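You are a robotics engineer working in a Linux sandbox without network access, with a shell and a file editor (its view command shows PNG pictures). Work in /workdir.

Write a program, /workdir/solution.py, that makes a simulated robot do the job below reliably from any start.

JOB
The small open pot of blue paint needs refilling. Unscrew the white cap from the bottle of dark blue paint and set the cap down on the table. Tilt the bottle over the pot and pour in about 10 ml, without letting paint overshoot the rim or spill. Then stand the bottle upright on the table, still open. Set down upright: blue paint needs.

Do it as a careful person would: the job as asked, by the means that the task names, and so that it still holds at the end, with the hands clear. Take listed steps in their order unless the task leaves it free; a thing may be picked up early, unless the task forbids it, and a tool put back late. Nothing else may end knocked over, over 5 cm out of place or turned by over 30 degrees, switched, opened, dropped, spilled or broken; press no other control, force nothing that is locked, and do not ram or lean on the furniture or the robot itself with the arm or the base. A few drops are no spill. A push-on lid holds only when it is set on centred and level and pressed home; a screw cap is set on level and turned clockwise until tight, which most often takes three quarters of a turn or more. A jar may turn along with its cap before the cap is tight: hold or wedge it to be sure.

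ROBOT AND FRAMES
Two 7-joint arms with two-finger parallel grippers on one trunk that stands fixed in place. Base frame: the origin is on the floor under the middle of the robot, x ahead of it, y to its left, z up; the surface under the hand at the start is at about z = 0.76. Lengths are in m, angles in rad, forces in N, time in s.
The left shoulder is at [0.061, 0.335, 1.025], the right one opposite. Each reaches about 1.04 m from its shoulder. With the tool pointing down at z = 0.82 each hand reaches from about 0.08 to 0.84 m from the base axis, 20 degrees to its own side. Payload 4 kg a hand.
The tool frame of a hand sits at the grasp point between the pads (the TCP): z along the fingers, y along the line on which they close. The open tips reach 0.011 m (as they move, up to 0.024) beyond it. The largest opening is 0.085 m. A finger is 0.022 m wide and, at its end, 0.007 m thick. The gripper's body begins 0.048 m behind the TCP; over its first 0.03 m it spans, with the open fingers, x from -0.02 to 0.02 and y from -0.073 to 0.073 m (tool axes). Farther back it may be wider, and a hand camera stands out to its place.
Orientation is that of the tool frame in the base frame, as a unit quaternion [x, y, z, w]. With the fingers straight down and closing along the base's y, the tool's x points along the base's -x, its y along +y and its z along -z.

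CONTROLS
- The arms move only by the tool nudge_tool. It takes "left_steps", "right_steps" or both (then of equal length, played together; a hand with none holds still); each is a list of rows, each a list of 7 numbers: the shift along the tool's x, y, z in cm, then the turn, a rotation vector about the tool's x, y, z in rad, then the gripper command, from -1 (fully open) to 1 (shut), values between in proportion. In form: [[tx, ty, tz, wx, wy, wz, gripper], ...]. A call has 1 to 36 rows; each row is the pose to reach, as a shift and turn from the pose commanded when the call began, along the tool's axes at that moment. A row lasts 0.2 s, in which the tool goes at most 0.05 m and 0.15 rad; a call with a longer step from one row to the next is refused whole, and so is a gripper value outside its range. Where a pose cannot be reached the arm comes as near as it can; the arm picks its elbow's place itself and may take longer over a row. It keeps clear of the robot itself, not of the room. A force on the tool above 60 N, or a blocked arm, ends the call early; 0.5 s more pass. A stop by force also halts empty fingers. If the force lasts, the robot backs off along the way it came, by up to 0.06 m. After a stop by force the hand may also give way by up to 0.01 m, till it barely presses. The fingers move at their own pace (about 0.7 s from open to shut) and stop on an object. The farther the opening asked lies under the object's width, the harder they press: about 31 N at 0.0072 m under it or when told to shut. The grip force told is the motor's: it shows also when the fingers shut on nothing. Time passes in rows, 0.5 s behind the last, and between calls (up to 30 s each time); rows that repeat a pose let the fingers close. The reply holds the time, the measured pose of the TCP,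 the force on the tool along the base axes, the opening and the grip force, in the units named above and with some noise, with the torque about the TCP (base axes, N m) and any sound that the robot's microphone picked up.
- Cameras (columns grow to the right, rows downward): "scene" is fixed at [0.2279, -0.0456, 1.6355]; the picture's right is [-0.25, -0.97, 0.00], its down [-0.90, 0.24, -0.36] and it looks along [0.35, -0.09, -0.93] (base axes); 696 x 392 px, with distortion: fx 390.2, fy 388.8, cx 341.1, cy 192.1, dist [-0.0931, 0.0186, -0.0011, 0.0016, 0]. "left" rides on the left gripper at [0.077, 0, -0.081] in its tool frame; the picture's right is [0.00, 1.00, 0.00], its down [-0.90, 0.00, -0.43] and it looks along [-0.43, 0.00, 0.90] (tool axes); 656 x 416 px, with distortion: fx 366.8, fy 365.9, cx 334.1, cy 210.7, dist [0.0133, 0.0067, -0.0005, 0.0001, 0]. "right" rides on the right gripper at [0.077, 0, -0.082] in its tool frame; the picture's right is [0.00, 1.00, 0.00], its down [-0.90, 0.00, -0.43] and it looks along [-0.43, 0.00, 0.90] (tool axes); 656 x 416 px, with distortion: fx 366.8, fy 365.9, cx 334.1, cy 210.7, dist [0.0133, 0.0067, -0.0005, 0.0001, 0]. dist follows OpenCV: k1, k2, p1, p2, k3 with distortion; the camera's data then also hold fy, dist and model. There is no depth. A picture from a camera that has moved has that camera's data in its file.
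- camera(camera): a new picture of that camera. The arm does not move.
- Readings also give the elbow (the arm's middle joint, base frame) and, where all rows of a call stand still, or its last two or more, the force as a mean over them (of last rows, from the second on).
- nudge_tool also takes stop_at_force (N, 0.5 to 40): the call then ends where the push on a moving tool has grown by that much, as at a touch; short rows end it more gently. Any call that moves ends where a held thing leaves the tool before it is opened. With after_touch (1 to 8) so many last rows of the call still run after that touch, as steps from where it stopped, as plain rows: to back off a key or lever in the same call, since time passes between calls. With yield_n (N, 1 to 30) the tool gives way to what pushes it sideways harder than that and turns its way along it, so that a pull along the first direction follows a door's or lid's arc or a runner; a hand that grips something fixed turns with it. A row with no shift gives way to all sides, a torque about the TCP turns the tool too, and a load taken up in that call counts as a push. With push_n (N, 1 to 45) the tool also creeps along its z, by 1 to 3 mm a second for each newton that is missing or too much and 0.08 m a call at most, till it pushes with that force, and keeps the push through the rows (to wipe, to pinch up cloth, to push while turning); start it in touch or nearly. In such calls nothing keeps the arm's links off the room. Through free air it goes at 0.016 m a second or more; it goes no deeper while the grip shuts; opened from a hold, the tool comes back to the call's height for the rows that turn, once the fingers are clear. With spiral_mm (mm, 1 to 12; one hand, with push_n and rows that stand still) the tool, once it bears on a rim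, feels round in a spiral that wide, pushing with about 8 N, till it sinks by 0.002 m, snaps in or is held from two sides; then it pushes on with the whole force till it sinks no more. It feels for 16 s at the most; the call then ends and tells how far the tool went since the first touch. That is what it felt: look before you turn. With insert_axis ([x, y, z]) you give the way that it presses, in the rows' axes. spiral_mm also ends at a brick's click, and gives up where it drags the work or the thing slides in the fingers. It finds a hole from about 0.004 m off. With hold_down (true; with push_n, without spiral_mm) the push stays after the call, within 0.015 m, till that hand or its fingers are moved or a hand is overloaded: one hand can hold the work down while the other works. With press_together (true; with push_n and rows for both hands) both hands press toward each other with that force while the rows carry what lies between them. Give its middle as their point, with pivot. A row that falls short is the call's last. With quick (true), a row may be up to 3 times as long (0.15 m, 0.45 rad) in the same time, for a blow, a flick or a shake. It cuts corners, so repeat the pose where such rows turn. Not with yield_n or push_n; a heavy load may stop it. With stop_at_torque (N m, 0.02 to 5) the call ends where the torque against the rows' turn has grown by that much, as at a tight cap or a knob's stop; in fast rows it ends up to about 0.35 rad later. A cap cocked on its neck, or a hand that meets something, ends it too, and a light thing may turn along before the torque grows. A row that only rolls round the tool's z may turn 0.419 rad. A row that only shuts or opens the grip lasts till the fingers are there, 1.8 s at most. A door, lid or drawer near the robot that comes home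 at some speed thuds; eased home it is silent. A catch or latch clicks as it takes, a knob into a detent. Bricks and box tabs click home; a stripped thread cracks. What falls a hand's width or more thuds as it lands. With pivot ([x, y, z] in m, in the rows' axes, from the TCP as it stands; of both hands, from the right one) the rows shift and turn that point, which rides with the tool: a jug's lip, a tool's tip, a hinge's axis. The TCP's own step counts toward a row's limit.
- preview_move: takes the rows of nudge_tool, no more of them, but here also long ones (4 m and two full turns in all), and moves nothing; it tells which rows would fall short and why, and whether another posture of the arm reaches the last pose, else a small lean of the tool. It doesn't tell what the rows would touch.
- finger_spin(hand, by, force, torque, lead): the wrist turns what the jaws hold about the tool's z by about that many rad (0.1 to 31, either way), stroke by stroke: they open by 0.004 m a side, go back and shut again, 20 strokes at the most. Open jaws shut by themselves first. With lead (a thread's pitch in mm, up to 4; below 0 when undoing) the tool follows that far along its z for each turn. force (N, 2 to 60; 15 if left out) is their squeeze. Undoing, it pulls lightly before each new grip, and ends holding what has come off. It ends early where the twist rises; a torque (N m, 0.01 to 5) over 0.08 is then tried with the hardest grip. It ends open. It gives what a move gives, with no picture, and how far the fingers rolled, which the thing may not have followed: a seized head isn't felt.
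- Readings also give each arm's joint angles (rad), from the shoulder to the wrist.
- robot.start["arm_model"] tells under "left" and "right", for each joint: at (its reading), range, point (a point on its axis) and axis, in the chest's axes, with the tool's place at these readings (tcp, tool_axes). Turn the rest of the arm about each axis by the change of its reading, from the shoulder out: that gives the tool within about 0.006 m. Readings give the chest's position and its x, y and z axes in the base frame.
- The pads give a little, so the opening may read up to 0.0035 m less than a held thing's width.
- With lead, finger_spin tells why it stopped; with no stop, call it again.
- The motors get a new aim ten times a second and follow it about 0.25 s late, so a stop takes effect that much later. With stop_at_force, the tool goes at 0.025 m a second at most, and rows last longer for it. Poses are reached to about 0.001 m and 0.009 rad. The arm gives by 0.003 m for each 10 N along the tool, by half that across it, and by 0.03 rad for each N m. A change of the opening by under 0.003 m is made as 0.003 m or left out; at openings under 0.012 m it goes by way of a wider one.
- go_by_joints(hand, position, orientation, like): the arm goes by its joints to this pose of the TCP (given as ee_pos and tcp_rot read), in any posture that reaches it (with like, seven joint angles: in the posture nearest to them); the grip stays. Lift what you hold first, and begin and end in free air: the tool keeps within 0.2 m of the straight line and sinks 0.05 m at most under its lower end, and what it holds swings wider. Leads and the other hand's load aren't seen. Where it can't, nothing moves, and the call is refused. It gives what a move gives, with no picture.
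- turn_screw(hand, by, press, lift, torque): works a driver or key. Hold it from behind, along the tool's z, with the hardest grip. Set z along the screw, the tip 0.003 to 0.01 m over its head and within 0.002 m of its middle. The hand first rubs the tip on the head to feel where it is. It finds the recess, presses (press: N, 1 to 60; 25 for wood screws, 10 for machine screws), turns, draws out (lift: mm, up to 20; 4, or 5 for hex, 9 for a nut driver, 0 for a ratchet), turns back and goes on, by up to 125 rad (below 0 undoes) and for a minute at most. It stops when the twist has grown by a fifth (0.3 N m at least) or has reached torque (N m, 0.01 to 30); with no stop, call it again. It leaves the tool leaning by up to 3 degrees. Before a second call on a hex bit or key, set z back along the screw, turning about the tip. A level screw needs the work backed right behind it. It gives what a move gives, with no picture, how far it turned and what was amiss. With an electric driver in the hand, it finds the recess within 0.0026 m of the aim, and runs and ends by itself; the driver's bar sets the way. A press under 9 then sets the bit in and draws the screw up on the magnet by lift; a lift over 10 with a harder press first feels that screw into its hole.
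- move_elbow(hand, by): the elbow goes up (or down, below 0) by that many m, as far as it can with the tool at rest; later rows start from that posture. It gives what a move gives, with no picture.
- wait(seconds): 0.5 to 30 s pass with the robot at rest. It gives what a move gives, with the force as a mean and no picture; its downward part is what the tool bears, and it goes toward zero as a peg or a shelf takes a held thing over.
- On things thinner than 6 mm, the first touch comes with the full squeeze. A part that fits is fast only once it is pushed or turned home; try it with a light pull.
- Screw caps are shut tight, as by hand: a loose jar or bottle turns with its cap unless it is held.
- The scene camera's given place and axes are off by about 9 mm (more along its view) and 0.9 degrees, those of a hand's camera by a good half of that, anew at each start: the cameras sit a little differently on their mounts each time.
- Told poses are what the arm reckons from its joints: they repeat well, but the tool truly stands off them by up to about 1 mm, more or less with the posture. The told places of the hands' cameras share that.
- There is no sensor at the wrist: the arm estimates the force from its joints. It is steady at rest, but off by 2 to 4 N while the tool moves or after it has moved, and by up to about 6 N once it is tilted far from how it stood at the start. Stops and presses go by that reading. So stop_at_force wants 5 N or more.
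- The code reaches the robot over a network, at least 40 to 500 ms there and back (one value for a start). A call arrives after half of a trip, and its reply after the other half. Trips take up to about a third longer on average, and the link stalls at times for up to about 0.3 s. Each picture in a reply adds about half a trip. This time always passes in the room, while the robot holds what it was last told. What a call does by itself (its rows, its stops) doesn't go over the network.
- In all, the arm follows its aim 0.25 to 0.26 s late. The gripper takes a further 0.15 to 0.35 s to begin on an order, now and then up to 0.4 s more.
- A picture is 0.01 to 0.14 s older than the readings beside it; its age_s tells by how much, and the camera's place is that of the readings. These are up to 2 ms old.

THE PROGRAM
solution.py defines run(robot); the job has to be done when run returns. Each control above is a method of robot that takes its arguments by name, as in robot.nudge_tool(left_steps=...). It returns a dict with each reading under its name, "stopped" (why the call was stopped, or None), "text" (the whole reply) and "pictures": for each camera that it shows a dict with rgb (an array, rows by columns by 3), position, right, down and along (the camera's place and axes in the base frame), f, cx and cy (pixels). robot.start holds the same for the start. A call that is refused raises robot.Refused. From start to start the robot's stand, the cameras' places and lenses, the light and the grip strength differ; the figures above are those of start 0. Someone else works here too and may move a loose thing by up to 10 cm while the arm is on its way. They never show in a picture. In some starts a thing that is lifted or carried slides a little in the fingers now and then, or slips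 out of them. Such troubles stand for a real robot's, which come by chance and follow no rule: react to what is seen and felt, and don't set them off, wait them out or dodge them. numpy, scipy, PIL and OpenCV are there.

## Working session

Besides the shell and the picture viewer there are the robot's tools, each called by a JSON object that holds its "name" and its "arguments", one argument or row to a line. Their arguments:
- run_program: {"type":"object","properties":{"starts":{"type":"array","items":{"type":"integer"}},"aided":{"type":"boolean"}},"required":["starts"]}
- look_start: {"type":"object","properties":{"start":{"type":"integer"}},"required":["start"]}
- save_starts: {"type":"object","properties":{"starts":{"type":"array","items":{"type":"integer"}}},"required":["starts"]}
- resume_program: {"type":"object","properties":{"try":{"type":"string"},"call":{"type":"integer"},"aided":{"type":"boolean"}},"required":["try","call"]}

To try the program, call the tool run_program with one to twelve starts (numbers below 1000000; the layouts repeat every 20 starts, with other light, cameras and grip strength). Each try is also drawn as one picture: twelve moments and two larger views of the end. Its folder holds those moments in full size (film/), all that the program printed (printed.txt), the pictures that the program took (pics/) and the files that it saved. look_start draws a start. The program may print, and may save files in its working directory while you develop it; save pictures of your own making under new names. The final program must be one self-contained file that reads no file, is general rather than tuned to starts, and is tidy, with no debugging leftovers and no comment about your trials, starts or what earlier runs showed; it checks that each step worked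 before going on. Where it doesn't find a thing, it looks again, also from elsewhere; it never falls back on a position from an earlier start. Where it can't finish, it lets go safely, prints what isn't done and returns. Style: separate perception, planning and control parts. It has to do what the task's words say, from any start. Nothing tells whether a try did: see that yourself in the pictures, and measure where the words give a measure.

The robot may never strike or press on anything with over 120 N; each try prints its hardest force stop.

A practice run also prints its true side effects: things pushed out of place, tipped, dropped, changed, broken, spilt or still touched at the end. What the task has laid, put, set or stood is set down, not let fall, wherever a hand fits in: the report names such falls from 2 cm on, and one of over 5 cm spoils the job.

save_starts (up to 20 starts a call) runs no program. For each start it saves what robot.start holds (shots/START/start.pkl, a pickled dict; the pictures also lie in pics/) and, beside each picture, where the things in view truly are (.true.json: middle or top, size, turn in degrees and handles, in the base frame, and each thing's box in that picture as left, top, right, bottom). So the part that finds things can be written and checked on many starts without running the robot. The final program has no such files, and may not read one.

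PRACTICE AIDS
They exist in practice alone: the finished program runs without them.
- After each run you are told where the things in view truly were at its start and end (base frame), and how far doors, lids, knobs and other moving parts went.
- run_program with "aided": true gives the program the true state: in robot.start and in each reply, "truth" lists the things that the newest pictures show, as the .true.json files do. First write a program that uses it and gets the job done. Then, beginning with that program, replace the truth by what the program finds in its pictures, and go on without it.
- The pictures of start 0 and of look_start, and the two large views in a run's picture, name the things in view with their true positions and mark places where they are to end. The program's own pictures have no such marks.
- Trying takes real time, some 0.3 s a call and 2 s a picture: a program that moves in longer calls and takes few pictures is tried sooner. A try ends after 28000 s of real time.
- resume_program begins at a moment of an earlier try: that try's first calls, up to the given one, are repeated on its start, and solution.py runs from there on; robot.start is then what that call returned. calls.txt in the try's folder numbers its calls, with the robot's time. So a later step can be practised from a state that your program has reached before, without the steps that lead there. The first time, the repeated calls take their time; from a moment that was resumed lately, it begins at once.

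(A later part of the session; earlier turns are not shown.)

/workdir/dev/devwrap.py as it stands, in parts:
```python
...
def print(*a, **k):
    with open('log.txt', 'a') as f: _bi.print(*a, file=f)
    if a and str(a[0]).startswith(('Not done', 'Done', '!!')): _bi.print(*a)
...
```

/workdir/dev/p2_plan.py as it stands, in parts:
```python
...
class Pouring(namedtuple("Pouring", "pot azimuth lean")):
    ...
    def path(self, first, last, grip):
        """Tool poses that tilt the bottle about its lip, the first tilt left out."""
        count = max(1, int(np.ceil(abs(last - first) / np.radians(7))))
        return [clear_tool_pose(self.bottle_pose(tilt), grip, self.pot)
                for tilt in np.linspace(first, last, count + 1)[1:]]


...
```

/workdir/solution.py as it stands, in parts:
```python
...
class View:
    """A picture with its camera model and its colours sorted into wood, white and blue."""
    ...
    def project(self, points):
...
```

View /tmp/end34.png

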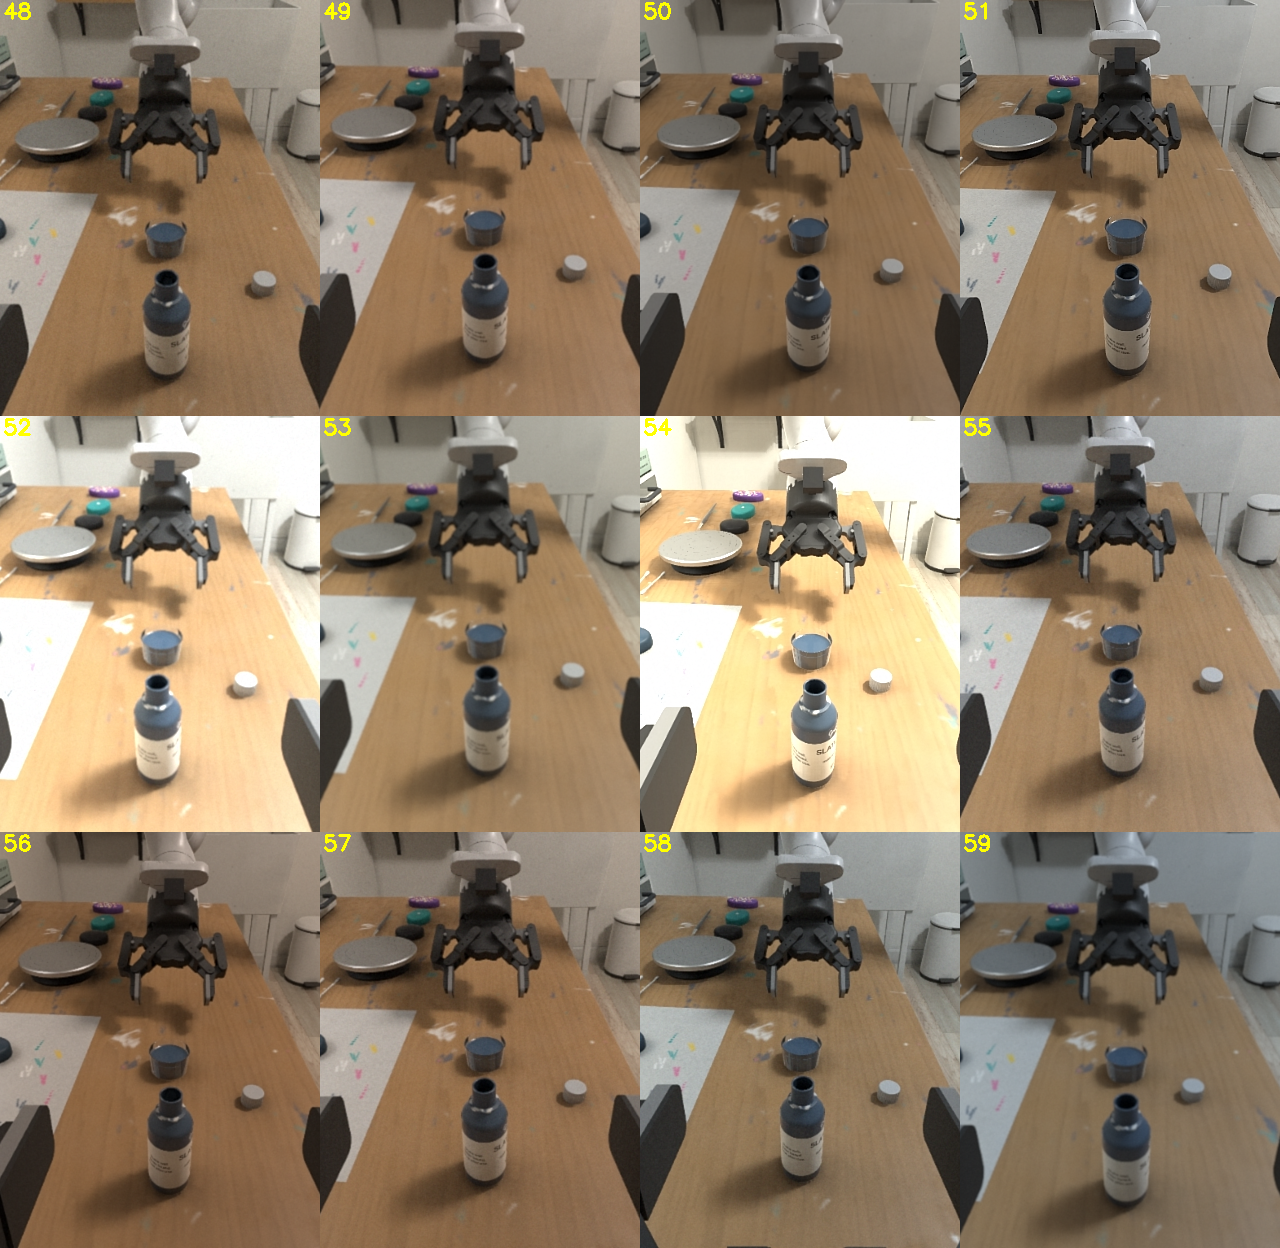

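{"name": "run_program", "arguments": {
  "starts": [1003,2417,5120,9876,23451,60002,104729,314159,500010,654328,777774,999985]
}}

```text
start 1003: the program ran to its end; ended at 154 s after 154 calls; force stops 0; side effects: none; picture: runs/035_start1003/film.png
truly, at the start (base frame, m): blue paint bottle middle [0.49, 0.0, 0.81], turned -90.0 degrees; blue paint pot middle [0.49, -0.15, 0.774], turned -90.0 degrees; craft table top [0.72, -0.15, 0.76], turned -90.0 degrees; paint bottle cap middle [0.49, 0.0, 0.856], turned -90.0 degrees; slate blue oval stone middle [0.728, -0.17, 0.77], turned -87.0 degrees; turntable plate middle [0.68, -0.42, 0.788], turned to -0.0 degrees (shut 0.0, open 360.0); small mixing cup middle [0.645, 0.195, 0.78], turned -90.0 degrees; painting turntable middle [0.68, -0.42, 0.77], turned -90.0 degrees; paper towel middle [0.738, -0.138, 0.76], its own corners [[0.607, 0.01, 0.76], [0.589, -0.269, 0.76], [0.869, -0.287, 0.76], [0.887, -0.007, 0.76]], 100% lying open; cotton swab middle [0.741, -0.335, 0.762], turned -100.0 degrees; cotton swab middle [0.763, -0.335, 0.762], turned -93.0 degrees; pink and white dotting tool middle [0.803, -0.206, 0.766], turned 4.0 degrees; cotton swab middle [0.785, -0.335, 0.762], turned -86.0 degrees; bare oval cement stone middle [0.65, 0.31, 0.769], turned -102.0 degrees; paint palette middle [0.768, -0.078, 0.767], turned -96.0 degrees; pink pot lid middle [0.75, 0.185, 0.784], turned -90.0 degrees
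truly, at the end (base frame, m): blue paint bottle middle [0.488, -0.001, 0.81], turned -90.0 degrees; blue paint pot middle [0.49, -0.15, 0.774], turned -90.0 degrees; craft table top [0.72, -0.15, 0.76], turned -90.0 degrees; paint bottle cap middle [0.411, -0.105, 0.767], turned -90.0 degrees; small mixing cup middle [0.645, 0.195, 0.78], turned -90.0 degrees; slate blue oval stone middle [0.728, -0.17, 0.77], turned -87.0 degrees; turntable plate middle [0.68, -0.42, 0.788], turned to -0.0 degrees (shut 0.0, open 360.0); bare oval cement stone middle [0.65, 0.31, 0.769], turned -102.0 degrees; pink pot lid middle [0.75, 0.185, 0.784], turned -90.0 degrees; painting turntable middle [0.68, -0.42, 0.77], turned -90.0 degrees; wooden stirring stick middle [0.703, 0.27, 0.761], turned -94.0 degrees; pink paint pot middle [0.75, 0.185, 0.773], turned -90.0 degrees; cotton swab middle [0.741, -0.335, 0.762], turned -100.0 degrees; paper towel middle [0.738, -0.138, 0.76], its own corners [[0.607, 0.01, 0.76], [0.589, -0.269, 0.76], [0.869, -0.287, 0.76], [0.887, -0.007, 0.76]], 100% lying open; cotton swab middle [0.763, -0.335, 0.762], turned -93.0 degrees; paint bottle cap middle [0.815, 0.075, 0.856], turned -78.0 degrees
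truly, parts that move: turntable plate turns from 0 (shut) to 360 (open) degrees: -0 at the start, -0 to -0 on the way, -0 at the end
Done: 9.9 ml poured.

start 2417: the program ran to its end; ended at 163 s after 146 calls; force stops 0; side effects: none; picture: runs/035_start2417/film.png
truly, at the start (base frame, m): blue paint bottle middle [0.54, 0.05, 0.81], turned -90.0 degrees; blue paint pot middle [0.54, -0.1, 0.774], turned -90.0 degrees; craft table top [0.77, -0.1, 0.76], turned -90.0 degrees; paint bottle cap middle [0.54, 0.05, 0.856], turned -90.0 degrees; small mixing cup middle [0.695, 0.245, 0.78], turned -90.0 degrees; bare oval cement stone middle [0.7, 0.36, 0.769], turned -102.0 degrees; pink pot lid middle [0.8, 0.235, 0.784], turned -90.0 degrees; turntable plate middle [0.73, -0.37, 0.788], turned to -0.0 degrees (shut 0.0, open 360.0); wooden stirring stick middle [0.753, 0.32, 0.761], turned -94.0 degrees; pink paint pot middle [0.8, 0.235, 0.773], turned -90.0 degrees; paint bottle cap middle [0.865, 0.125, 0.856], turned -78.0 degrees; painting turntable middle [0.73, -0.37, 0.77], turned -90.0 degrees; teal pot lid middle [0.815, 0.31, 0.784], turned -90.0 degrees; white paint bottle middle [0.865, 0.125, 0.81], turned -78.0 degrees; slate blue oval stone middle [0.778, -0.12, 0.77], turned -87.0 degrees; teal paint pot middle [0.815, 0.31, 0.773], turned -90.0 degrees
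truly, at the end (base frame, m): blue paint bottle middle [0.54, 0.048, 0.81], turned -76.0 degrees; blue paint pot middle [0.54, -0.1, 0.774], turned -90.0 degrees; craft table top [0.77, -0.1, 0.76], turned -90.0 degrees; paint bottle cap middle [0.471, -0.06, 0.767], turned -96.0 degrees; small mixing cup middle [0.695, 0.245, 0.78], turned -90.0 degrees; turntable plate middle [0.73, -0.37, 0.788], turned to -0.0 degrees (shut 0.0, open 360.0); slate blue oval stone middle [0.778, -0.12, 0.77], turned -87.0 degrees; painting turntable middle [0.73, -0.37, 0.77], turned -90.0 degrees; bare oval cement stone middle [0.7, 0.36, 0.769], turned -102.0 degrees; pink pot lid middle [0.8, 0.235, 0.784], turned -90.0 degrees; cotton swab middle [0.791, -0.285, 0.762], turned -100.0 degrees; paper towel middle [0.788, -0.088, 0.76], its own corners [[0.657, 0.06, 0.76], [0.639, -0.219, 0.76], [0.919, -0.237, 0.76], [0.937, 0.043, 0.76]], 100% lying open; wooden stirring stick middle [0.753, 0.32, 0.761], turned -94.0 degrees; pink paint pot middle [0.8, 0.235, 0.773], turned -90.0 degrees; cotton swab middle [0.813, -0.285, 0.762], turned -93.0 degrees; paint bottle cap middle [0.865, 0.125, 0.856], turned -78.0 degrees
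truly, parts that move: turntable plate turns from 0 (shut) to 360 (open) degrees: -0 at the start, -0 to -0 on the way, -0 at the end
Done: 10.0 ml poured.

start 5120: the program ran to its end; ended at 190 s after 158 calls; force stops 0; side effects: none; picture: runs/035_start5120/film.png
truly, at the start (base frame, m): blue paint bottle middle [0.49, 0.0, 0.81], turned -90.0 degrees; blue paint pot middle [0.49, -0.15, 0.774], turned -90.0 degrees; craft table top [0.72, -0.15, 0.76], turned -90.0 degrees; paint bottle cap middle [0.49, 0.0, 0.856], turned -90.0 degrees; small mixing cup middle [0.645, 0.195, 0.78], turned -90.0 degrees; pink pot lid middle [0.75, 0.185, 0.784], turned -90.0 degrees; bare oval cement stone middle [0.65, 0.31, 0.769], turned -102.0 degrees; paint bottle cap middle [0.815, 0.075, 0.856], turned -78.0 degrees; pink paint pot middle [0.75, 0.185, 0.773], turned -90.0 degrees; wooden stirring stick middle [0.703, 0.27, 0.761], turned -94.0 degrees; teal pot lid middle [0.765, 0.26, 0.784], turned -90.0 degrees; white paint bottle middle [0.815, 0.075, 0.81], turned -78.0 degrees; teal paint pot middle [0.765, 0.26, 0.773], turned -90.0 degrees; turntable plate middle [0.68, -0.42, 0.788], turned to -0.0 degrees (shut 0.0, open 360.0); painting turntable middle [0.68, -0.42, 0.77], turned -90.0 degrees; rough round cement cast middle [0.655, 0.41, 0.77], turned -60.0 degrees
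truly, at the end (base frame, m): blue paint bottle middle [0.489, -0.002, 0.81], turned -90.0 degrees; blue paint pot middle [0.49, -0.15, 0.774], turned -90.0 degrees; craft table top [0.72, -0.15, 0.76], turned -90.0 degrees; small mixing cup middle [0.645, 0.195, 0.78], turned -90.0 degrees; paint bottle cap middle [0.396, -0.09, 0.767], turned -95.0 degrees; turntable plate middle [0.68, -0.42, 0.788], turned to -0.0 degrees (shut 0.0, open 360.0); slate blue oval stone middle [0.728, -0.17, 0.77], turned -87.0 degrees; bare oval cement stone middle [0.65, 0.31, 0.769], turned -102.0 degrees; painting turntable middle [0.68, -0.42, 0.77], turned -90.0 degrees; pink pot lid middle [0.75, 0.185, 0.784], turned -90.0 degrees; cotton swab middle [0.741, -0.335, 0.762], turned -100.0 degrees; wooden stirring stick middle [0.703, 0.27, 0.761], turned -94.0 degrees; pink paint pot middle [0.75, 0.185, 0.773], turned -90.0 degrees; paper towel middle [0.738, -0.138, 0.76], its own corners [[0.607, 0.01, 0.76], [0.589, -0.269, 0.76], [0.869, -0.287, 0.76], [0.887, -0.007, 0.76]], 100% lying open; cotton swab middle [0.763, -0.335, 0.762], turned -93.0 degrees; paint bottle cap middle [0.815, 0.075, 0.856], turned -78.0 degrees
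truly, parts that move: turntable plate turns from 0 (shut) to 360 (open) degrees: -0 at the start, -0 to -0 on the way, -0 at the end
Done: 9.8 ml poured.

start 9876: the program ran to its end; ended at 179 s after 132 calls; force stops 0; side effects: none; picture: runs/035_start9876/film.png
truly, at the start (base frame, m): blue paint bottle middle [0.54, 0.05, 0.81], turned -90.0 degrees; blue paint pot middle [0.54, -0.1, 0.774], turned -90.0 degrees; craft table top [0.77, -0.1, 0.76], turned -90.0 degrees; paint bottle cap middle [0.54, 0.05, 0.856], turned -90.0 degrees; small mixing cup middle [0.695, 0.245, 0.78], turned -90.0 degrees; bare oval cement stone middle [0.7, 0.36, 0.769], turned -102.0 degrees; pink pot lid middle [0.8, 0.235, 0.784], turned -90.0 degrees; turntable plate middle [0.73, -0.37, 0.788], turned to -0.0 degrees (shut 0.0, open 360.0); wooden stirring stick middle [0.753, 0.32, 0.761], turned -94.0 degrees; pink paint pot middle [0.8, 0.235, 0.773], turned -90.0 degrees; paint bottle cap middle [0.865, 0.125, 0.856], turned -78.0 degrees; painting turntable middle [0.73, -0.37, 0.77], turned -90.0 degrees; teal pot lid middle [0.815, 0.31, 0.784], turned -90.0 degrees; teal paint pot middle [0.815, 0.31, 0.773], turned -90.0 degrees; rough round cement cast middle [0.705, 0.46, 0.77], turned -60.0 degrees; cotton swab middle [0.791, -0.285, 0.762], turned -100.0 degrees
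truly, at the end (base frame, m): blue paint bottle middle [0.541, 0.05, 0.81], turned -90.0 degrees; blue paint pot middle [0.54, -0.1, 0.774], turned -90.0 degrees; craft table top [0.77, -0.1, 0.76], turned -90.0 degrees; paint bottle cap middle [0.466, -0.054, 0.767], turned -89.0 degrees; small mixing cup middle [0.695, 0.245, 0.78], turned -90.0 degrees; turntable plate middle [0.73, -0.37, 0.788], turned to -0.0 degrees (shut 0.0, open 360.0); slate blue oval stone middle [0.778, -0.12, 0.77], turned -87.0 degrees; bare oval cement stone middle [0.7, 0.36, 0.769], turned -102.0 degrees; painting turntable middle [0.73, -0.37, 0.77], turned -90.0 degrees; pink pot lid middle [0.8, 0.235, 0.784], turned -90.0 degrees; cotton swab middle [0.791, -0.285, 0.762], turned -100.0 degrees; wooden stirring stick middle [0.753, 0.32, 0.761], turned -94.0 degrees; paper towel middle [0.788, -0.088, 0.76], its own corners [[0.657, 0.06, 0.76], [0.639, -0.219, 0.76], [0.919, -0.237, 0.76], [0.937, 0.043, 0.76]], 100% lying open; pink paint pot middle [0.8, 0.235, 0.773], turned -90.0 degrees; cotton swab middle [0.813, -0.285, 0.762], turned -93.0 degrees; paint bottle cap middle [0.865, 0.125, 0.856], turned -78.0 degrees
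truly, parts that move: turntable plate turns from 0 (shut) to 360 (open) degrees: -0 at the start, -0 to -0 on the way, -0 at the end
Done: 10.0 ml poured.

start 23451: the program ran to its end; ended at 156 s after 285 calls; force stops 0; side effects: none; picture: runs/035_start23451/film.png
truly, at the start (base frame, m): blue paint bottle middle [0.54, 0.05, 0.81], turned -90.0 degrees; blue paint pot middle [0.54, -0.1, 0.774], turned -90.0 degrees; craft table top [0.77, -0.1, 0.76], turned -90.0 degrees; paint bottle cap middle [0.54, 0.05, 0.856], turned -90.0 degrees; turntable plate middle [0.73, -0.37, 0.788], turned to -0.0 degrees (shut 0.0, open 360.0); painting turntable middle [0.73, -0.37, 0.77], turned -90.0 degrees; cotton swab middle [0.791, -0.285, 0.762], turned -100.0 degrees; slate blue oval stone middle [0.778, -0.12, 0.77], turned -87.0 degrees; small mixing cup middle [0.695, 0.245, 0.78], turned -90.0 degrees; cotton swab middle [0.813, -0.285, 0.762], turned -93.0 degrees; paper towel middle [0.788, -0.088, 0.76], its own corners [[0.657, 0.06, 0.76], [0.639, -0.219, 0.76], [0.919, -0.237, 0.76], [0.937, 0.043, 0.76]], 100% lying open; cotton swab middle [0.835, -0.285, 0.762], turned -86.0 degrees; black round stone middle [0.7, -0.53, 0.77], turned -82.0 degrees
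truly, at the end (base frame, m): blue paint bottle middle [0.542, 0.05, 0.81], turned -90.0 degrees; blue paint pot middle [0.54, -0.1, 0.774], turned -90.0 degrees; craft table top [0.77, -0.1, 0.76], turned -90.0 degrees; paint bottle cap middle [0.466, -0.055, 0.767], turned -89.0 degrees; small mixing cup middle [0.695, 0.245, 0.78], turned -90.0 degrees; turntable plate middle [0.73, -0.37, 0.788], turned to -0.0 degrees (shut 0.0, open 360.0); slate blue oval stone middle [0.778, -0.12, 0.77], turned -87.0 degrees; bare oval cement stone middle [0.7, 0.36, 0.769], turned -102.0 degrees; painting turntable middle [0.73, -0.37, 0.77], turned -90.0 degrees; pink pot lid middle [0.8, 0.235, 0.784], turned -90.0 degrees; cotton swab middle [0.791, -0.285, 0.762], turned -100.0 degrees; wooden stirring stick middle [0.753, 0.32, 0.761], turned -94.0 degrees; pink paint pot middle [0.8, 0.235, 0.773], turned -90.0 degrees; paper towel middle [0.788, -0.088, 0.76], its own corners [[0.657, 0.06, 0.76], [0.639, -0.219, 0.76], [0.919, -0.237, 0.76], [0.937, 0.043, 0.76]], 100% lying open; cotton swab middle [0.813, -0.285, 0.762], turned -93.0 degrees; paint bottle cap middle [0.865, 0.125, 0.856], turned -78.0 degrees
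truly, parts that move: turntable plate turns from 0 (shut) to 360 (open) degrees: -0 at the start, -0 to -0 on the way, -0 at the end; left table drawer slides from 0 (shut) to 320 (open) mm: 0 at the start, 0 to 0 on the way, 0 at the end
Done: 10.1 ml poured.

start 60002: the program ran to its end; ended at 147 s after 177 calls; force stops 0; side effects: none; picture: runs/035_start60002/film.png
truly, at the start (base frame, m): blue paint bottle middle [0.54, 0.05, 0.81], turned -90.0 degrees; blue paint pot middle [0.54, -0.1, 0.774], turned -90.0 degrees; craft table top [0.77, -0.1, 0.76], turned -90.0 degrees; paint bottle cap middle [0.54, 0.05, 0.856], turned -90.0 degrees; small mixing cup middle [0.695, 0.245, 0.78], turned -90.0 degrees; bare oval cement stone middle [0.7, 0.36, 0.769], turned -102.0 degrees; wooden stirring stick middle [0.753, 0.32, 0.761], turned -94.0 degrees; pink pot lid middle [0.8, 0.235, 0.784], turned -90.0 degrees; rough round cement cast middle [0.705, 0.46, 0.77], turned -60.0 degrees; pink paint pot middle [0.8, 0.235, 0.773], turned -90.0 degrees; teal pot lid middle [0.815, 0.31, 0.784], turned -90.0 degrees; teal paint pot middle [0.815, 0.31, 0.773], turned -90.0 degrees; yellow pot lid middle [0.825, 0.385, 0.784], turned -90.0 degrees; yellow paint pot middle [0.825, 0.385, 0.773], turned -90.0 degrees
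truly, at the end (base frame, m): blue paint bottle middle [0.54, 0.05, 0.81], turned -90.0 degrees; blue paint pot middle [0.54, -0.1, 0.774], turned -90.0 degrees; craft table top [0.77, -0.1, 0.76], turned -90.0 degrees; small mixing cup middle [0.695, 0.245, 0.78], turned -90.0 degrees; paint bottle cap middle [0.45, -0.045, 0.767], turned -90.0 degrees; turntable plate middle [0.73, -0.37, 0.788], turned to -0.0 degrees (shut 0.0, open 360.0); slate blue oval stone middle [0.778, -0.12, 0.77], turned -87.0 degrees; painting turntable middle [0.73, -0.37, 0.77], turned -90.0 degrees; pink pot lid middle [0.8, 0.235, 0.784], turned -90.0 degrees; cotton swab middle [0.791, -0.285, 0.762], turned -100.0 degrees; wooden stirring stick middle [0.753, 0.32, 0.761], turned -94.0 degrees; pink paint pot middle [0.8, 0.235, 0.773], turned -90.0 degrees; paper towel middle [0.788, -0.088, 0.76], its own corners [[0.657, 0.06, 0.76], [0.639, -0.219, 0.76], [0.919, -0.237, 0.76], [0.937, 0.043, 0.76]], 100% lying open; cotton swab middle [0.813, -0.285, 0.762], turned -93.0 degrees; paint bottle cap middle [0.865, 0.125, 0.856], turned -78.0 degrees; teal pot lid middle [0.815, 0.31, 0.784], turned -90.0 degrees
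truly, parts that move: turntable plate turns from 0 (shut) to 360 (open) degrees: -0 at the start, -0 to -0 on the way, -0 at the end
Done: 9.8 ml poured.

start 104729: the program ran to its end; ended at 171 s after 163 calls; force stops 0; side effects: none; picture: runs/035_start104729/film.png
truly, at the start (base frame, m): blue paint bottle middle [0.49, 0.0, 0.81], turned -90.0 degrees; blue paint pot middle [0.49, -0.15, 0.774], turned -90.0 degrees; craft table top [0.72, -0.15, 0.76], turned -90.0 degrees; paint bottle cap middle [0.49, 0.0, 0.856], turned -90.0 degrees; small mixing cup middle [0.645, 0.195, 0.78], turned -90.0 degrees; turntable plate middle [0.68, -0.42, 0.788], turned to -0.0 degrees (shut 0.0, open 360.0); bare oval cement stone middle [0.65, 0.31, 0.769], turned -102.0 degrees; pink pot lid middle [0.75, 0.185, 0.784], turned -90.0 degrees; wooden stirring stick middle [0.703, 0.27, 0.761], turned -94.0 degrees; pink paint pot middle [0.75, 0.185, 0.773], turned -90.0 degrees; cotton swab middle [0.741, -0.335, 0.762], turned -100.0 degrees; paint bottle cap middle [0.815, 0.075, 0.856], turned -78.0 degrees; slate blue oval stone middle [0.728, -0.17, 0.77], turned -87.0 degrees; teal pot lid middle [0.765, 0.26, 0.784], turned -90.0 degrees
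truly, at the end (base frame, m): blue paint bottle middle [0.49, -0.001, 0.81], turned -90.0 degrees; blue paint pot middle [0.49, -0.15, 0.774], turned -90.0 degrees; craft table top [0.72, -0.15, 0.76], turned -90.0 degrees; small mixing cup middle [0.645, 0.195, 0.78], turned -90.0 degrees; paint bottle cap middle [0.401, -0.09, 0.767], turned -90.0 degrees; turntable plate middle [0.68, -0.42, 0.788], turned to -0.0 degrees (shut 0.0, open 360.0); slate blue oval stone middle [0.728, -0.17, 0.77], turned -87.0 degrees; bare oval cement stone middle [0.65, 0.31, 0.769], turned -102.0 degrees; painting turntable middle [0.68, -0.42, 0.77], turned -90.0 degrees; pink pot lid middle [0.75, 0.185, 0.784], turned -90.0 degrees; cotton swab middle [0.741, -0.335, 0.762], turned -100.0 degrees; wooden stirring stick middle [0.703, 0.27, 0.761], turned -94.0 degrees; pink paint pot middle [0.75, 0.185, 0.773], turned -90.0 degrees; paper towel middle [0.738, -0.138, 0.76], its own corners [[0.607, 0.01, 0.76], [0.589, -0.269, 0.76], [0.869, -0.287, 0.76], [0.887, -0.007, 0.76]], 100% lying open; cotton swab middle [0.763, -0.335, 0.762], turned -93.0 degrees; paint bottle cap middle [0.815, 0.075, 0.856], turned -78.0 degrees
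truly, parts that move: turntable plate turns from 0 (shut) to 360 (open) degrees: -0 at the start, -0 to -0 on the way, -0 at the end
Done: 10.0 ml poured.

start 314159: the program ran to its end; ended at 161 s after 136 calls; force stops 0; side effects: none; picture: runs/035_start314159/film.png
truly, at the start (base frame, m): blue paint bottle middle [0.54, 0.05, 0.81], turned -90.0 degrees; blue paint pot middle [0.54, -0.1, 0.774], turned -90.0 degrees; craft table top [0.77, -0.1, 0.76], turned -90.0 degrees; paint bottle cap middle [0.54, 0.05, 0.856], turned -90.0 degrees; small mixing cup middle [0.695, 0.245, 0.78], turned -90.0 degrees; bare oval cement stone middle [0.7, 0.36, 0.769], turned -102.0 degrees
truly, at the end (base frame, m): blue paint bottle middle [0.541, 0.049, 0.81], turned -90.0 degrees; blue paint pot middle [0.54, -0.1, 0.774], turned -90.0 degrees; craft table top [0.77, -0.1, 0.76], turned -90.0 degrees; small mixing cup middle [0.695, 0.245, 0.78], turned -90.0 degrees; paint bottle cap middle [0.445, -0.04, 0.767], turned -89.0 degrees; slate blue oval stone middle [0.778, -0.12, 0.77], turned -87.0 degrees; turntable plate middle [0.73, -0.37, 0.788], turned to -0.0 degrees (shut 0.0, open 360.0); bare oval cement stone middle [0.7, 0.36, 0.769], turned -102.0 degrees; pink pot lid middle [0.8, 0.235, 0.784], turned -90.0 degrees; painting turntable middle [0.73, -0.37, 0.77], turned -90.0 degrees; wooden stirring stick middle [0.753, 0.32, 0.761], turned -94.0 degrees; pink paint pot middle [0.8, 0.235, 0.773], turned -90.0 degrees; cotton swab middle [0.791, -0.285, 0.762], turned -100.0 degrees; paper towel middle [0.788, -0.088, 0.76], its own corners [[0.657, 0.06, 0.76], [0.639, -0.219, 0.76], [0.919, -0.237, 0.76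], [0.937, 0.043, 0.76]], 100% lying open; paint bottle cap middle [0.865, 0.125, 0.856], turned -78.0 degrees; cotton swab middle [0.813, -0.285, 0.762], turned -93.0 degrees
truly, parts that move: left table drawer slides from 0 (shut) to 320 (open) mm: 0 at the start, 0 to 0 on the way, 0 at the end; turntable plate turns from 0 (shut) to 360 (open) degrees: -0 at the start, -0 to -0 on the way, -0 at the end
Done: 9.9 ml poured.

start 500010: the program ran to its end; ended at 148 s after 222 calls; force stops 0; side effects: none; picture: runs/035_start500010/film.png
truly, at the start (base frame, m): blue paint bottle middle [0.59, 0.05, 0.81], turned -90.0 degrees; blue paint pot middle [0.59, -0.1, 0.774], turned -90.0 degrees; craft table top [0.82, -0.1, 0.76], turned -90.0 degrees; paint bottle cap middle [0.59, 0.05, 0.856], turned -90.0 degrees; small mixing cup middle [0.745, 0.245, 0.78], turned -90.0 degrees; bare oval cement stone middle [0.75, 0.36, 0.769], turned -102.0 degrees; left table drawer middle [0.619, 0.28, 0.659], slid to 0.0 (shut 0.0, open 0.32); wooden stirring stick middle [0.803, 0.32, 0.761], turned -94.0 degrees; pink pot lid middle [0.85, 0.235, 0.784], turned -90.0 degrees
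truly, at the end (base frame, m): blue paint bottle middle [0.591, 0.049, 0.81], turned -90.0 degrees; blue paint pot middle [0.59, -0.1, 0.774], turned -90.0 degrees; craft table top [0.82, -0.1, 0.76], turned -90.0 degrees; small mixing cup middle [0.745, 0.245, 0.78], turned -90.0 degrees; paint bottle cap middle [0.5, -0.045, 0.767], turned -90.0 degrees; turntable plate middle [0.78, -0.37, 0.788], turned to -0.0 degrees (shut 0.0, open 360.0); slate blue oval stone middle [0.828, -0.12, 0.77], turned -87.0 degrees; painting turntable middle [0.78, -0.37, 0.77], turned -90.0 degrees; pink pot lid middle [0.85, 0.235, 0.784], turned -90.0 degrees; cotton swab middle [0.841, -0.285, 0.762], turned -100.0 degrees; wooden stirring stick middle [0.803, 0.32, 0.761], turned -94.0 degrees; pink paint pot middle [0.85, 0.235, 0.773], turned -90.0 degrees; paper towel middle [0.838, -0.088, 0.76], its own corners [[0.707, 0.06, 0.76], [0.689, -0.219, 0.76], [0.969, -0.237, 0.76], [0.987, 0.043, 0.76]], 100% lying open; paint bottle cap middle [0.915, 0.125, 0.856], turned -78.0 degrees; cotton swab middle [0.863, -0.285, 0.762], turned -93.0 degrees; cotton swab middle [0.885, -0.285, 0.762], turned -86.0 degrees
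truly, parts that move: left table drawer slides from 0 (shut) to 320 (open) mm: 0 at the start, 0 to 0 on the way, 0 at the end; turntable plate turns from 0 (shut) to 360 (open) degrees: -0 at the start, -0 to -0 on the way, -0 at the end
Done: 9.9 ml poured.

start 654328: the program ran to its end; ended at 146 s after 158 calls; force stops 0; side effects: none; picture: runs/035_start654328/film.png
truly, at the start (base frame, m): blue paint bottle middle [0.54, 0.05, 0.81], turned -90.0 degrees; blue paint pot middle [0.54, -0.1, 0.774], turned -90.0 degrees; craft table top [0.77, -0.1, 0.76], turned -90.0 degrees; paint bottle cap middle [0.54, 0.05, 0.856], turned -90.0 degrees; small mixing cup middle [0.695, 0.245, 0.78], turned -90.0 degrees; bare oval cement stone middle [0.7, 0.36, 0.769], turned -102.0 degrees; pink pot lid middle [0.8, 0.235, 0.784], turned -90.0 degrees; wooden stirring stick middle [0.753, 0.32, 0.761], turned -94.0 degrees; paint bottle cap middle [0.865, 0.125, 0.856], turned -78.0 degrees; pink paint pot middle [0.8, 0.235, 0.773], turned -90.0 degrees; left table drawer middle [0.569, 0.28, 0.659], slid to 0.0 (shut 0.0, open 0.32); teal pot lid middle [0.815, 0.31, 0.784], turned -90.0 degrees; teal paint pot middle [0.815, 0.31, 0.773], turned -90.0 degrees; white paint bottle middle [0.865, 0.125, 0.81], turned -78.0 degrees; rough round cement cast middle [0.705, 0.46, 0.77], turned -60.0 degrees
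truly, at the end (base frame, m): blue paint bottle middle [0.54, 0.051, 0.81], turned -102.0 degrees; blue paint pot middle [0.54, -0.1, 0.774], turned -90.0 degrees; craft table top [0.77, -0.1, 0.76], turned -90.0 degrees; small mixing cup middle [0.695, 0.245, 0.78], turned -90.0 degrees; paint bottle cap middle [0.446, -0.041, 0.767], turned -98.0 degrees; turntable plate middle [0.73, -0.37, 0.788], turned to -0.0 degrees (shut 0.0, open 360.0); slate blue oval stone middle [0.778, -0.12, 0.77], turned -87.0 degrees; bare oval cement stone middle [0.7, 0.36, 0.769], turned -102.0 degrees; painting turntable middle [0.73, -0.37, 0.77], turned -90.0 degrees; left table drawer middle [0.569, 0.28, 0.659], slid to 0.0 (shut 0.0, open 0.32); pink pot lid middle [0.8, 0.235, 0.784], turned -90.0 degrees; cotton swab middle [0.791, -0.285, 0.762], turned -100.0 degrees; wooden stirring stick middle [0.753, 0.32, 0.761], turned -94.0 degrees; pink paint pot middle [0.8, 0.235, 0.773], turned -90.0 degrees; paper towel middle [0.788, -0.088, 0.76], its own corners [[0.657, 0.06, 0.76], [0.639, -0.219, 0.76], [0.919, -0.237, 0.76], [0.937, 0.043, 0.76]], 100% lying open; paint bottle cap middle [0.865, 0.125, 0.856], turned -78.0 degrees
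truly, parts that move: left table drawer slides from 0 (shut) to 320 (open) mm: 0 at the start, 0 to 0 on the way, 0 at the end; turntable plate turns from 0 (shut) to 360 (open) degrees: -0 at the start, -0 to -0 on the way, -0 at the end; right table drawer slides from 0 (shut) to 320 (open) mm: 0 at the start, 0 to 0 on the way, 0 at the end
Done: 10.1 ml poured.

start 777774: the program ran to its end; ended at 139 s after 195 calls; force stops 0; side effects: none; picture: runs/035_start777774/film.png
truly, at the start (base frame, m): blue paint bottle middle [0.54, 0.05, 0.81], turned -90.0 degrees; blue paint pot middle [0.54, -0.1, 0.774], turned -90.0 degrees; craft table top [0.77, -0.1, 0.76], turned -90.0 degrees; paint bottle cap middle [0.54, 0.05, 0.856], turned -90.0 degrees; small mixing cup middle [0.695, 0.245, 0.78], turned -90.0 degrees
truly, at the end (base frame, m): blue paint bottle middle [0.539, 0.05, 0.81], turned -90.0 degrees; blue paint pot middle [0.54, -0.1, 0.774], turned -90.0 degrees; craft table top [0.77, -0.1, 0.76], turned -90.0 degrees; small mixing cup middle [0.695, 0.245, 0.78], turned -90.0 degrees; paint bottle cap middle [0.445, -0.041, 0.767], turned -90.0 degrees; slate blue oval stone middle [0.778, -0.12, 0.77], turned -87.0 degrees; turntable plate middle [0.73, -0.37, 0.788], turned to -0.0 degrees (shut 0.0, open 360.0); bare oval cement stone middle [0.7, 0.36, 0.769], turned -102.0 degrees; painting turntable middle [0.73, -0.37, 0.77], turned -90.0 degrees; pink pot lid middle [0.8, 0.235, 0.784], turned -90.0 degrees; cotton swab middle [0.791, -0.285, 0.762], turned -100.0 degrees; wooden stirring stick middle [0.753, 0.32, 0.761], turned -94.0 degrees; pink paint pot middle [0.8, 0.235, 0.773], turned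 -90.0 degrees; paper towel middle [0.788, -0.088, 0.76], its own corners [[0.657, 0.061, 0.76], [0.639, -0.219, 0.76], [0.919, -0.237, 0.76], [0.937, 0.043, 0.76]], 100% lying open; cotton swab middle [0.813, -0.285, 0.762], turned -93.0 degrees; paint bottle cap middle [0.865, 0.125, 0.856], turned -78.0 degrees
truly, parts that move: turntable plate turns from 0 (shut) to 360 (open) degrees: -0 at the start, -0 to -0 on the way, -0 at the end
Done: 10.4 ml poured.

start 999985: the program ran to its end; ended at 197 s after 130 calls; force stops 0; side effects: none; picture: runs/035_start999985/film.png
truly, at the start (base frame, m): blue paint bottle middle [0.54, 0.05, 0.81], turned -90.0 degrees; blue paint pot middle [0.54, -0.1, 0.774], turned -90.0 degrees; craft table top [0.77, -0.1, 0.76], turned -90.0 degrees; paint bottle cap middle [0.54, 0.05, 0.856], turned -90.0 degrees; small mixing cup middle [0.695, 0.245, 0.78], turned -90.0 degrees
truly, at the end (base frame, m): blue paint bottle middle [0.54, 0.05, 0.81], turned -90.0 degrees; blue paint pot middle [0.54, -0.1, 0.774], turned -90.0 degrees; craft table top [0.77, -0.1, 0.76], turned -90.0 degrees; small mixing cup middle [0.695, 0.245, 0.78], turned -90.0 degrees; paint bottle cap middle [0.446, -0.04, 0.767], turned -90.0 degrees; slate blue oval stone middle [0.778, -0.12, 0.77], turned -87.0 degrees; turntable plate middle [0.73, -0.37, 0.788], turned to -0.0 degrees (shut 0.0, open 360.0); bare oval cement stone middle [0.7, 0.36, 0.769], turned -102.0 degrees; pink pot lid middle [0.8, 0.235, 0.784], turned -90.0 degrees; painting turntable middle [0.73, -0.37, 0.77], turned -90.0 degrees; wooden stirring stick middle [0.753, 0.32, 0.761], turned -94.0 degrees; pink paint pot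 middle [0.8, 0.235, 0.773], turned -90.0 degrees; cotton swab middle [0.791, -0.285, 0.762], turned -100.0 degrees; paper towel middle [0.788, -0.088, 0.76], its own corners [[0.657, 0.06, 0.76], [0.639, -0.219, 0.76], [0.919, -0.237, 0.76], [0.937, 0.043, 0.76]], 100% lying open; paint bottle cap middle [0.865, 0.125, 0.856], turned -78.0 degrees; cotton swab middle [0.813, -0.285, 0.762], turned -93.0 degrees
truly, parts that move: left table drawer slides from 0 (shut) to 320 (open) mm: 0 at the start, 0 to 0 on the way, 0 at the end; turntable plate turns from 0 (shut) to 360 (open) degrees: -0 at the start, -0 to -0 on the way, -0 at the end
Done: 10.5 ml poured.
```

```bash
cd /workdir/dev; python3 chk34.py 035 | python3 -c "
import sys,re
for l in sys.stdin:
    n,*r=l.split(); out=[];prev=None
    for x in r:
        k,v=x.split(':')
        cur=None if v=='-' else tuple(map(int,v.split('/')))
        if prev is None or cur is None or abs(cur[0]-prev[0])>2 or abs(cur[1]-prev[1])>2: out.append(x)
        prev=cur
    print(n,' '.join(out))
"; cd ../runs; for d in 035_start*; do echo "$d spins $(grep -c finger_spin $d/calls.txt) waits $(grep -c 'wait' $d/calls.txt) previews $(grep -c preview $d/calls.txt)"; done; python3 - <<'EOF'
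import glob, numpy as np, cv2, os
from PIL import Image
t=[]
for d in sorted(glob.glob('035_start*')):
    f=sorted(glob.glob(d+'/pics/*_left.png'))[-1]
    im=np.array(Image.open(f).convert('RGB'))[150:416,168:488].copy()
    cv2.putText(im,d[9:],(3,18),0,0.7,(255,255,0),2); t.append(im)
a=np.vstack([np.hstack(t[i:i+4]) for i in (0,4,8)])
Image.fromarray(np.vstack([np.array(Image.open('/tmp/pots_035.png')),a])).save('/tmp/end35.png')
EOF
cmp /workdir/solution.py /workdir/runs/035_start1003/solution.py && cmp /workdir/solution.py /workdir/dev/final_034.py && echo same
```

```text
035_start1003 33:3/1 170:-
035_start104729 33:2/0 181:-
035_start23451 33:2/1 302:-
035_start2417 33:2/2 163:-
035_start314159 33:2/1 152:-
035_start500010 33:1/0 238:-
035_start5120 33:2/1 41:13/1 55:- 58:- 60:- 62:1/0 177:-
035_start60002 33:1/0 192:-
035_start654328 33:1/1 41:5/1 173:-
035_start777774 33:2/1 210:-
035_start9876 34:2/2 150:-
035_start999985 35:3/0 151:-
035_start1003 spins 1 waits 9 previews 5
035_start104729 spins 1 waits 13 previews 5
035_start23451 spins 1 waits 13 previews 5
035_start2417 spins 1 waits 9 previews 5
035_start314159 spins 1 waits 9 previews 5
035_start500010 spins 1 waits 9 previews 5
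035_start5120 spins 1 waits 10 previews 7
035_start60002 spins 1 waits 9 previews 5
035_start654328 spins 1 waits 9 previews 6
035_start777774 spins 1 waits 9 previews 5
035_start9876 spins 1 waits 9 previews 5
035_start999985 spins 1 waits 9 previews 5
same
```

View /tmp/end35.png

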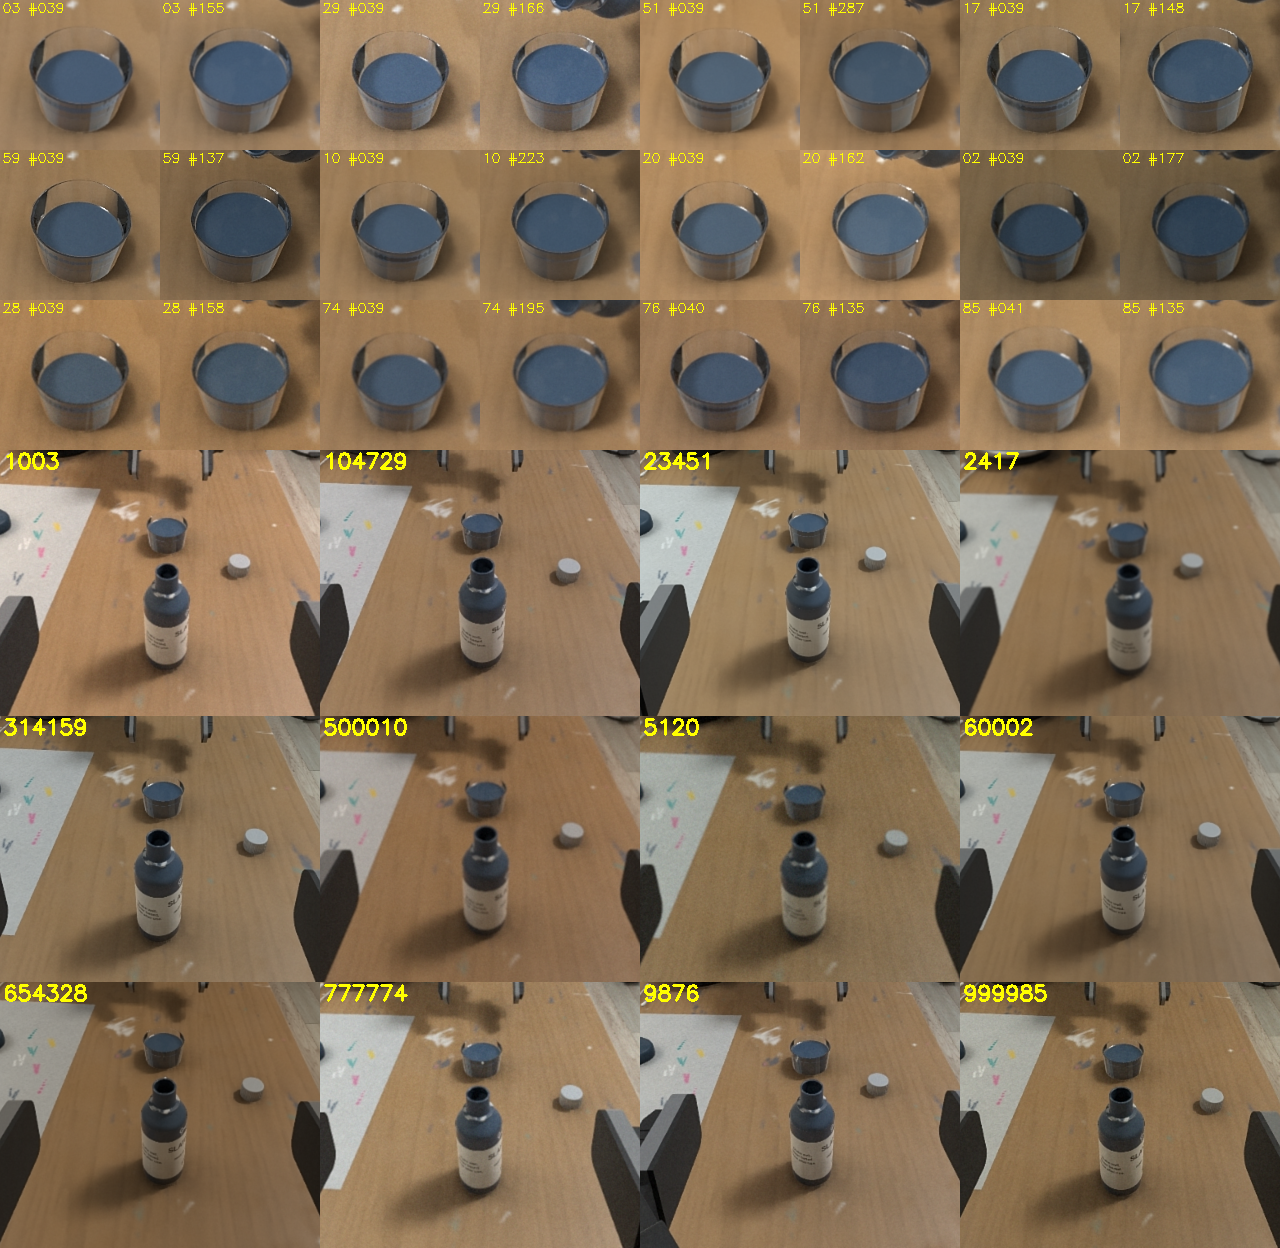

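```bash
cd /workdir/runs; python3 - <<'EOF'
import glob, numpy as np, cv2, os
from PIL import Image
d='035_start23451'
L=sorted(glob.glob(d+'/pics/*_left.png')); R=sorted(glob.glob(d+'/pics/*_right.png'))
def crop(f,box,s):
    im=np.array(Image.open(f).convert('RGB'))[box[1]:box[3],box[0]:box[2]]
    im=cv2.resize(im,s,interpolation=cv2.INTER_CUBIC); cv2.putText(im,os.path.basename(f),(3,16),0,0.6,(255,255,0),2); return im
row=[crop(L[-1],(285,190,385,290),(420,420)),crop(R[5],(235,40,445,250),(420,420)),crop(R[-1],(235,40,445,250),(420,420))]
film=np.array(Image.open(d+'/film.png').convert('RGB'))[600:1000,20:1280]
Image.fromarray(np.vstack([np.hstack(row),film])).save('/tmp/z.png')
EOF
```

```text
(no output)
```

View /tmp/z.png

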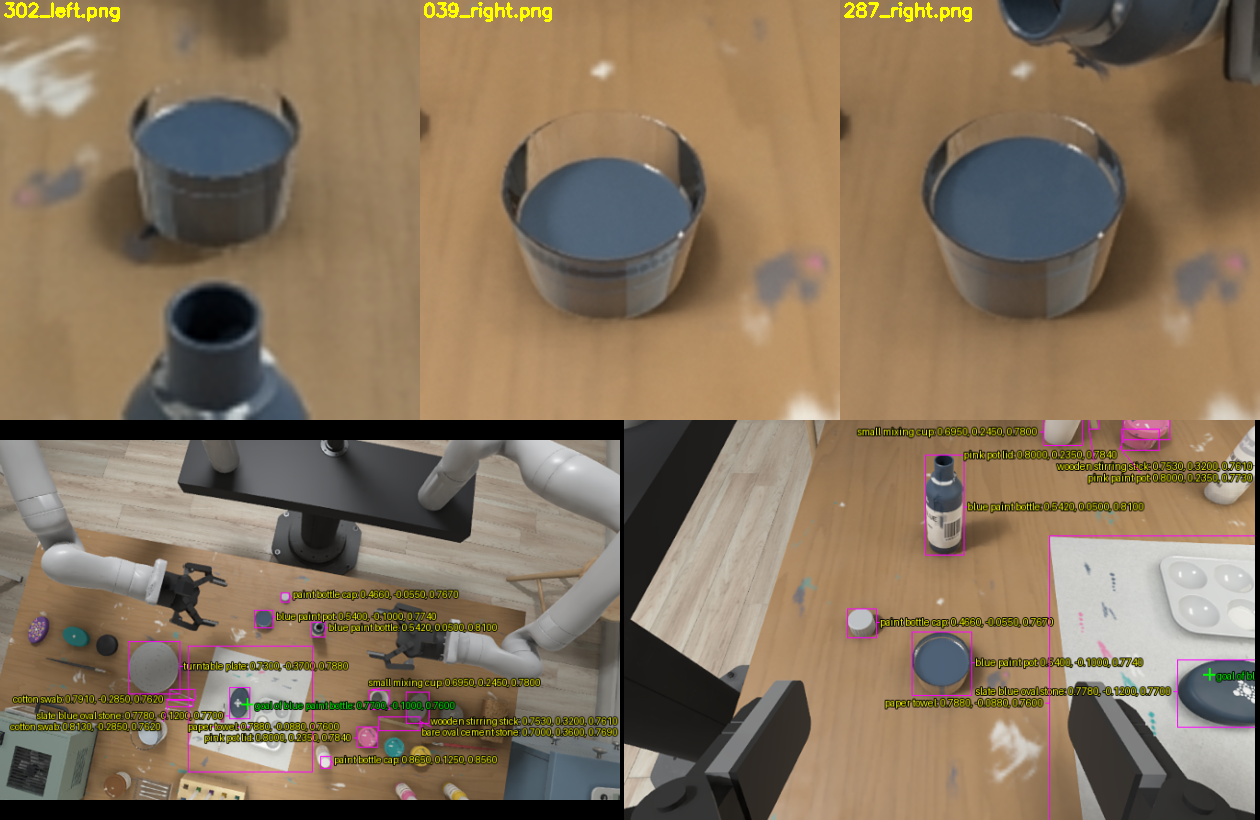

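```bash
cd /workdir/runs; python3 - <<'EOF'
import glob, numpy as np, cv2, os, json
from PIL import Image
src=open('/workdir/solution.py').read(); S={}; exec(src,S); globals().update(S)
def load(p):
    j=json.load(open(p[:-4]+'.json')); j['rgb']=np.array(Image.open(p).convert('RGB')); return j
d='035_start23451'
L=sorted(glob.glob(d+'/pics/*_left.png')); R=sorted(glob.glob(d+'/pics/*_right.png'))
print([os.path.basename(f)[:3] for f in L]); print(len(R))
def around(f,h=60):
    p=load(f); px=View(p).project(np.array([0.54,-0.09,0.77])).astype(int)
    im=cv2.getRectSubPix(p['rgb'],(2*h,2*h),(float(px[0]),float(px[1])))
    im=cv2.resize(im,(315,315),interpolation=cv2.INTER_CUBIC); cv2.putText(im,os.path.basename(f),(3,16),0,0.6,(255,255,0),2); return im
row1=[around(f,45) for f in (L[2],L[3],L[-2],L[-1])]
idx=np.linspace(30,len(R)-4,8).astype(int)
rows=[around(R[i],115) for i in idx]
Image.fromarray(np.vstack([np.hstack(row1),np.hstack(rows[:4]),np.hstack(rows[4:])])).save('/tmp/z.png')
EOF
grep -v camera 035_start23451/calls.txt | sed -n '22,200p' | tr '\n' ';'
```

```text
['000', '001', '005', '007', '009', '012', '033', '034', '041', '044', '054', '057', '061', '064', '067', '070', '074', '077', '080', '083', '087', '090', '093', '249', '293', '298', '302']
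194
35 74.2 s preview_move;36 77.1 s nudge_tool;38 78.3 s nudge_tool;39 79.3 s wait;40 80.4 s wait;44 81.7 s wait;47 83.0 s nudge_tool;50 84.2 s nudge_tool;53 85.6 s nudge_tool;56 86.9 s nudge_tool;59 88.3 s nudge_tool;62 89.5 s nudge_tool;65 91.0 s nudge_tool;68 92.3 s nudge_tool;71 93.6 s nudge_tool;74 94.9 s nudge_tool;77 96.2 s nudge_tool;80 97.7 s nudge_tool;83 99.0 s nudge_tool;132 104.8 s nudge_tool;161 108.6 s nudge_tool;222 115.2 s nudge_tool;225 116.8 s nudge_tool;226 120.4 s wait;227 121.4 s wait;228 122.5 s wait;232 123.8 s wait;234 125.6 s nudge_tool;261 129.1 s nudge_tool;264 130.8 s nudge_tool;265 134.3 s wait;266 135.4 s wait;267 136.4 s wait;271 137.8 s wait;272 138.9 s nudge_tool;273 139.0 s preview_move;274 142.1 s nudge_tool;276 143.7 s nudge_tool;277 146.8 s nudge_tool;278 147.8 s wait;280 149.9 s nudge_tool;281 152.9 s nudge_tool;282 153.6 s nudge_tool;284 155.0 s nudge_tool;285 156.3 s nudge_tool;
```

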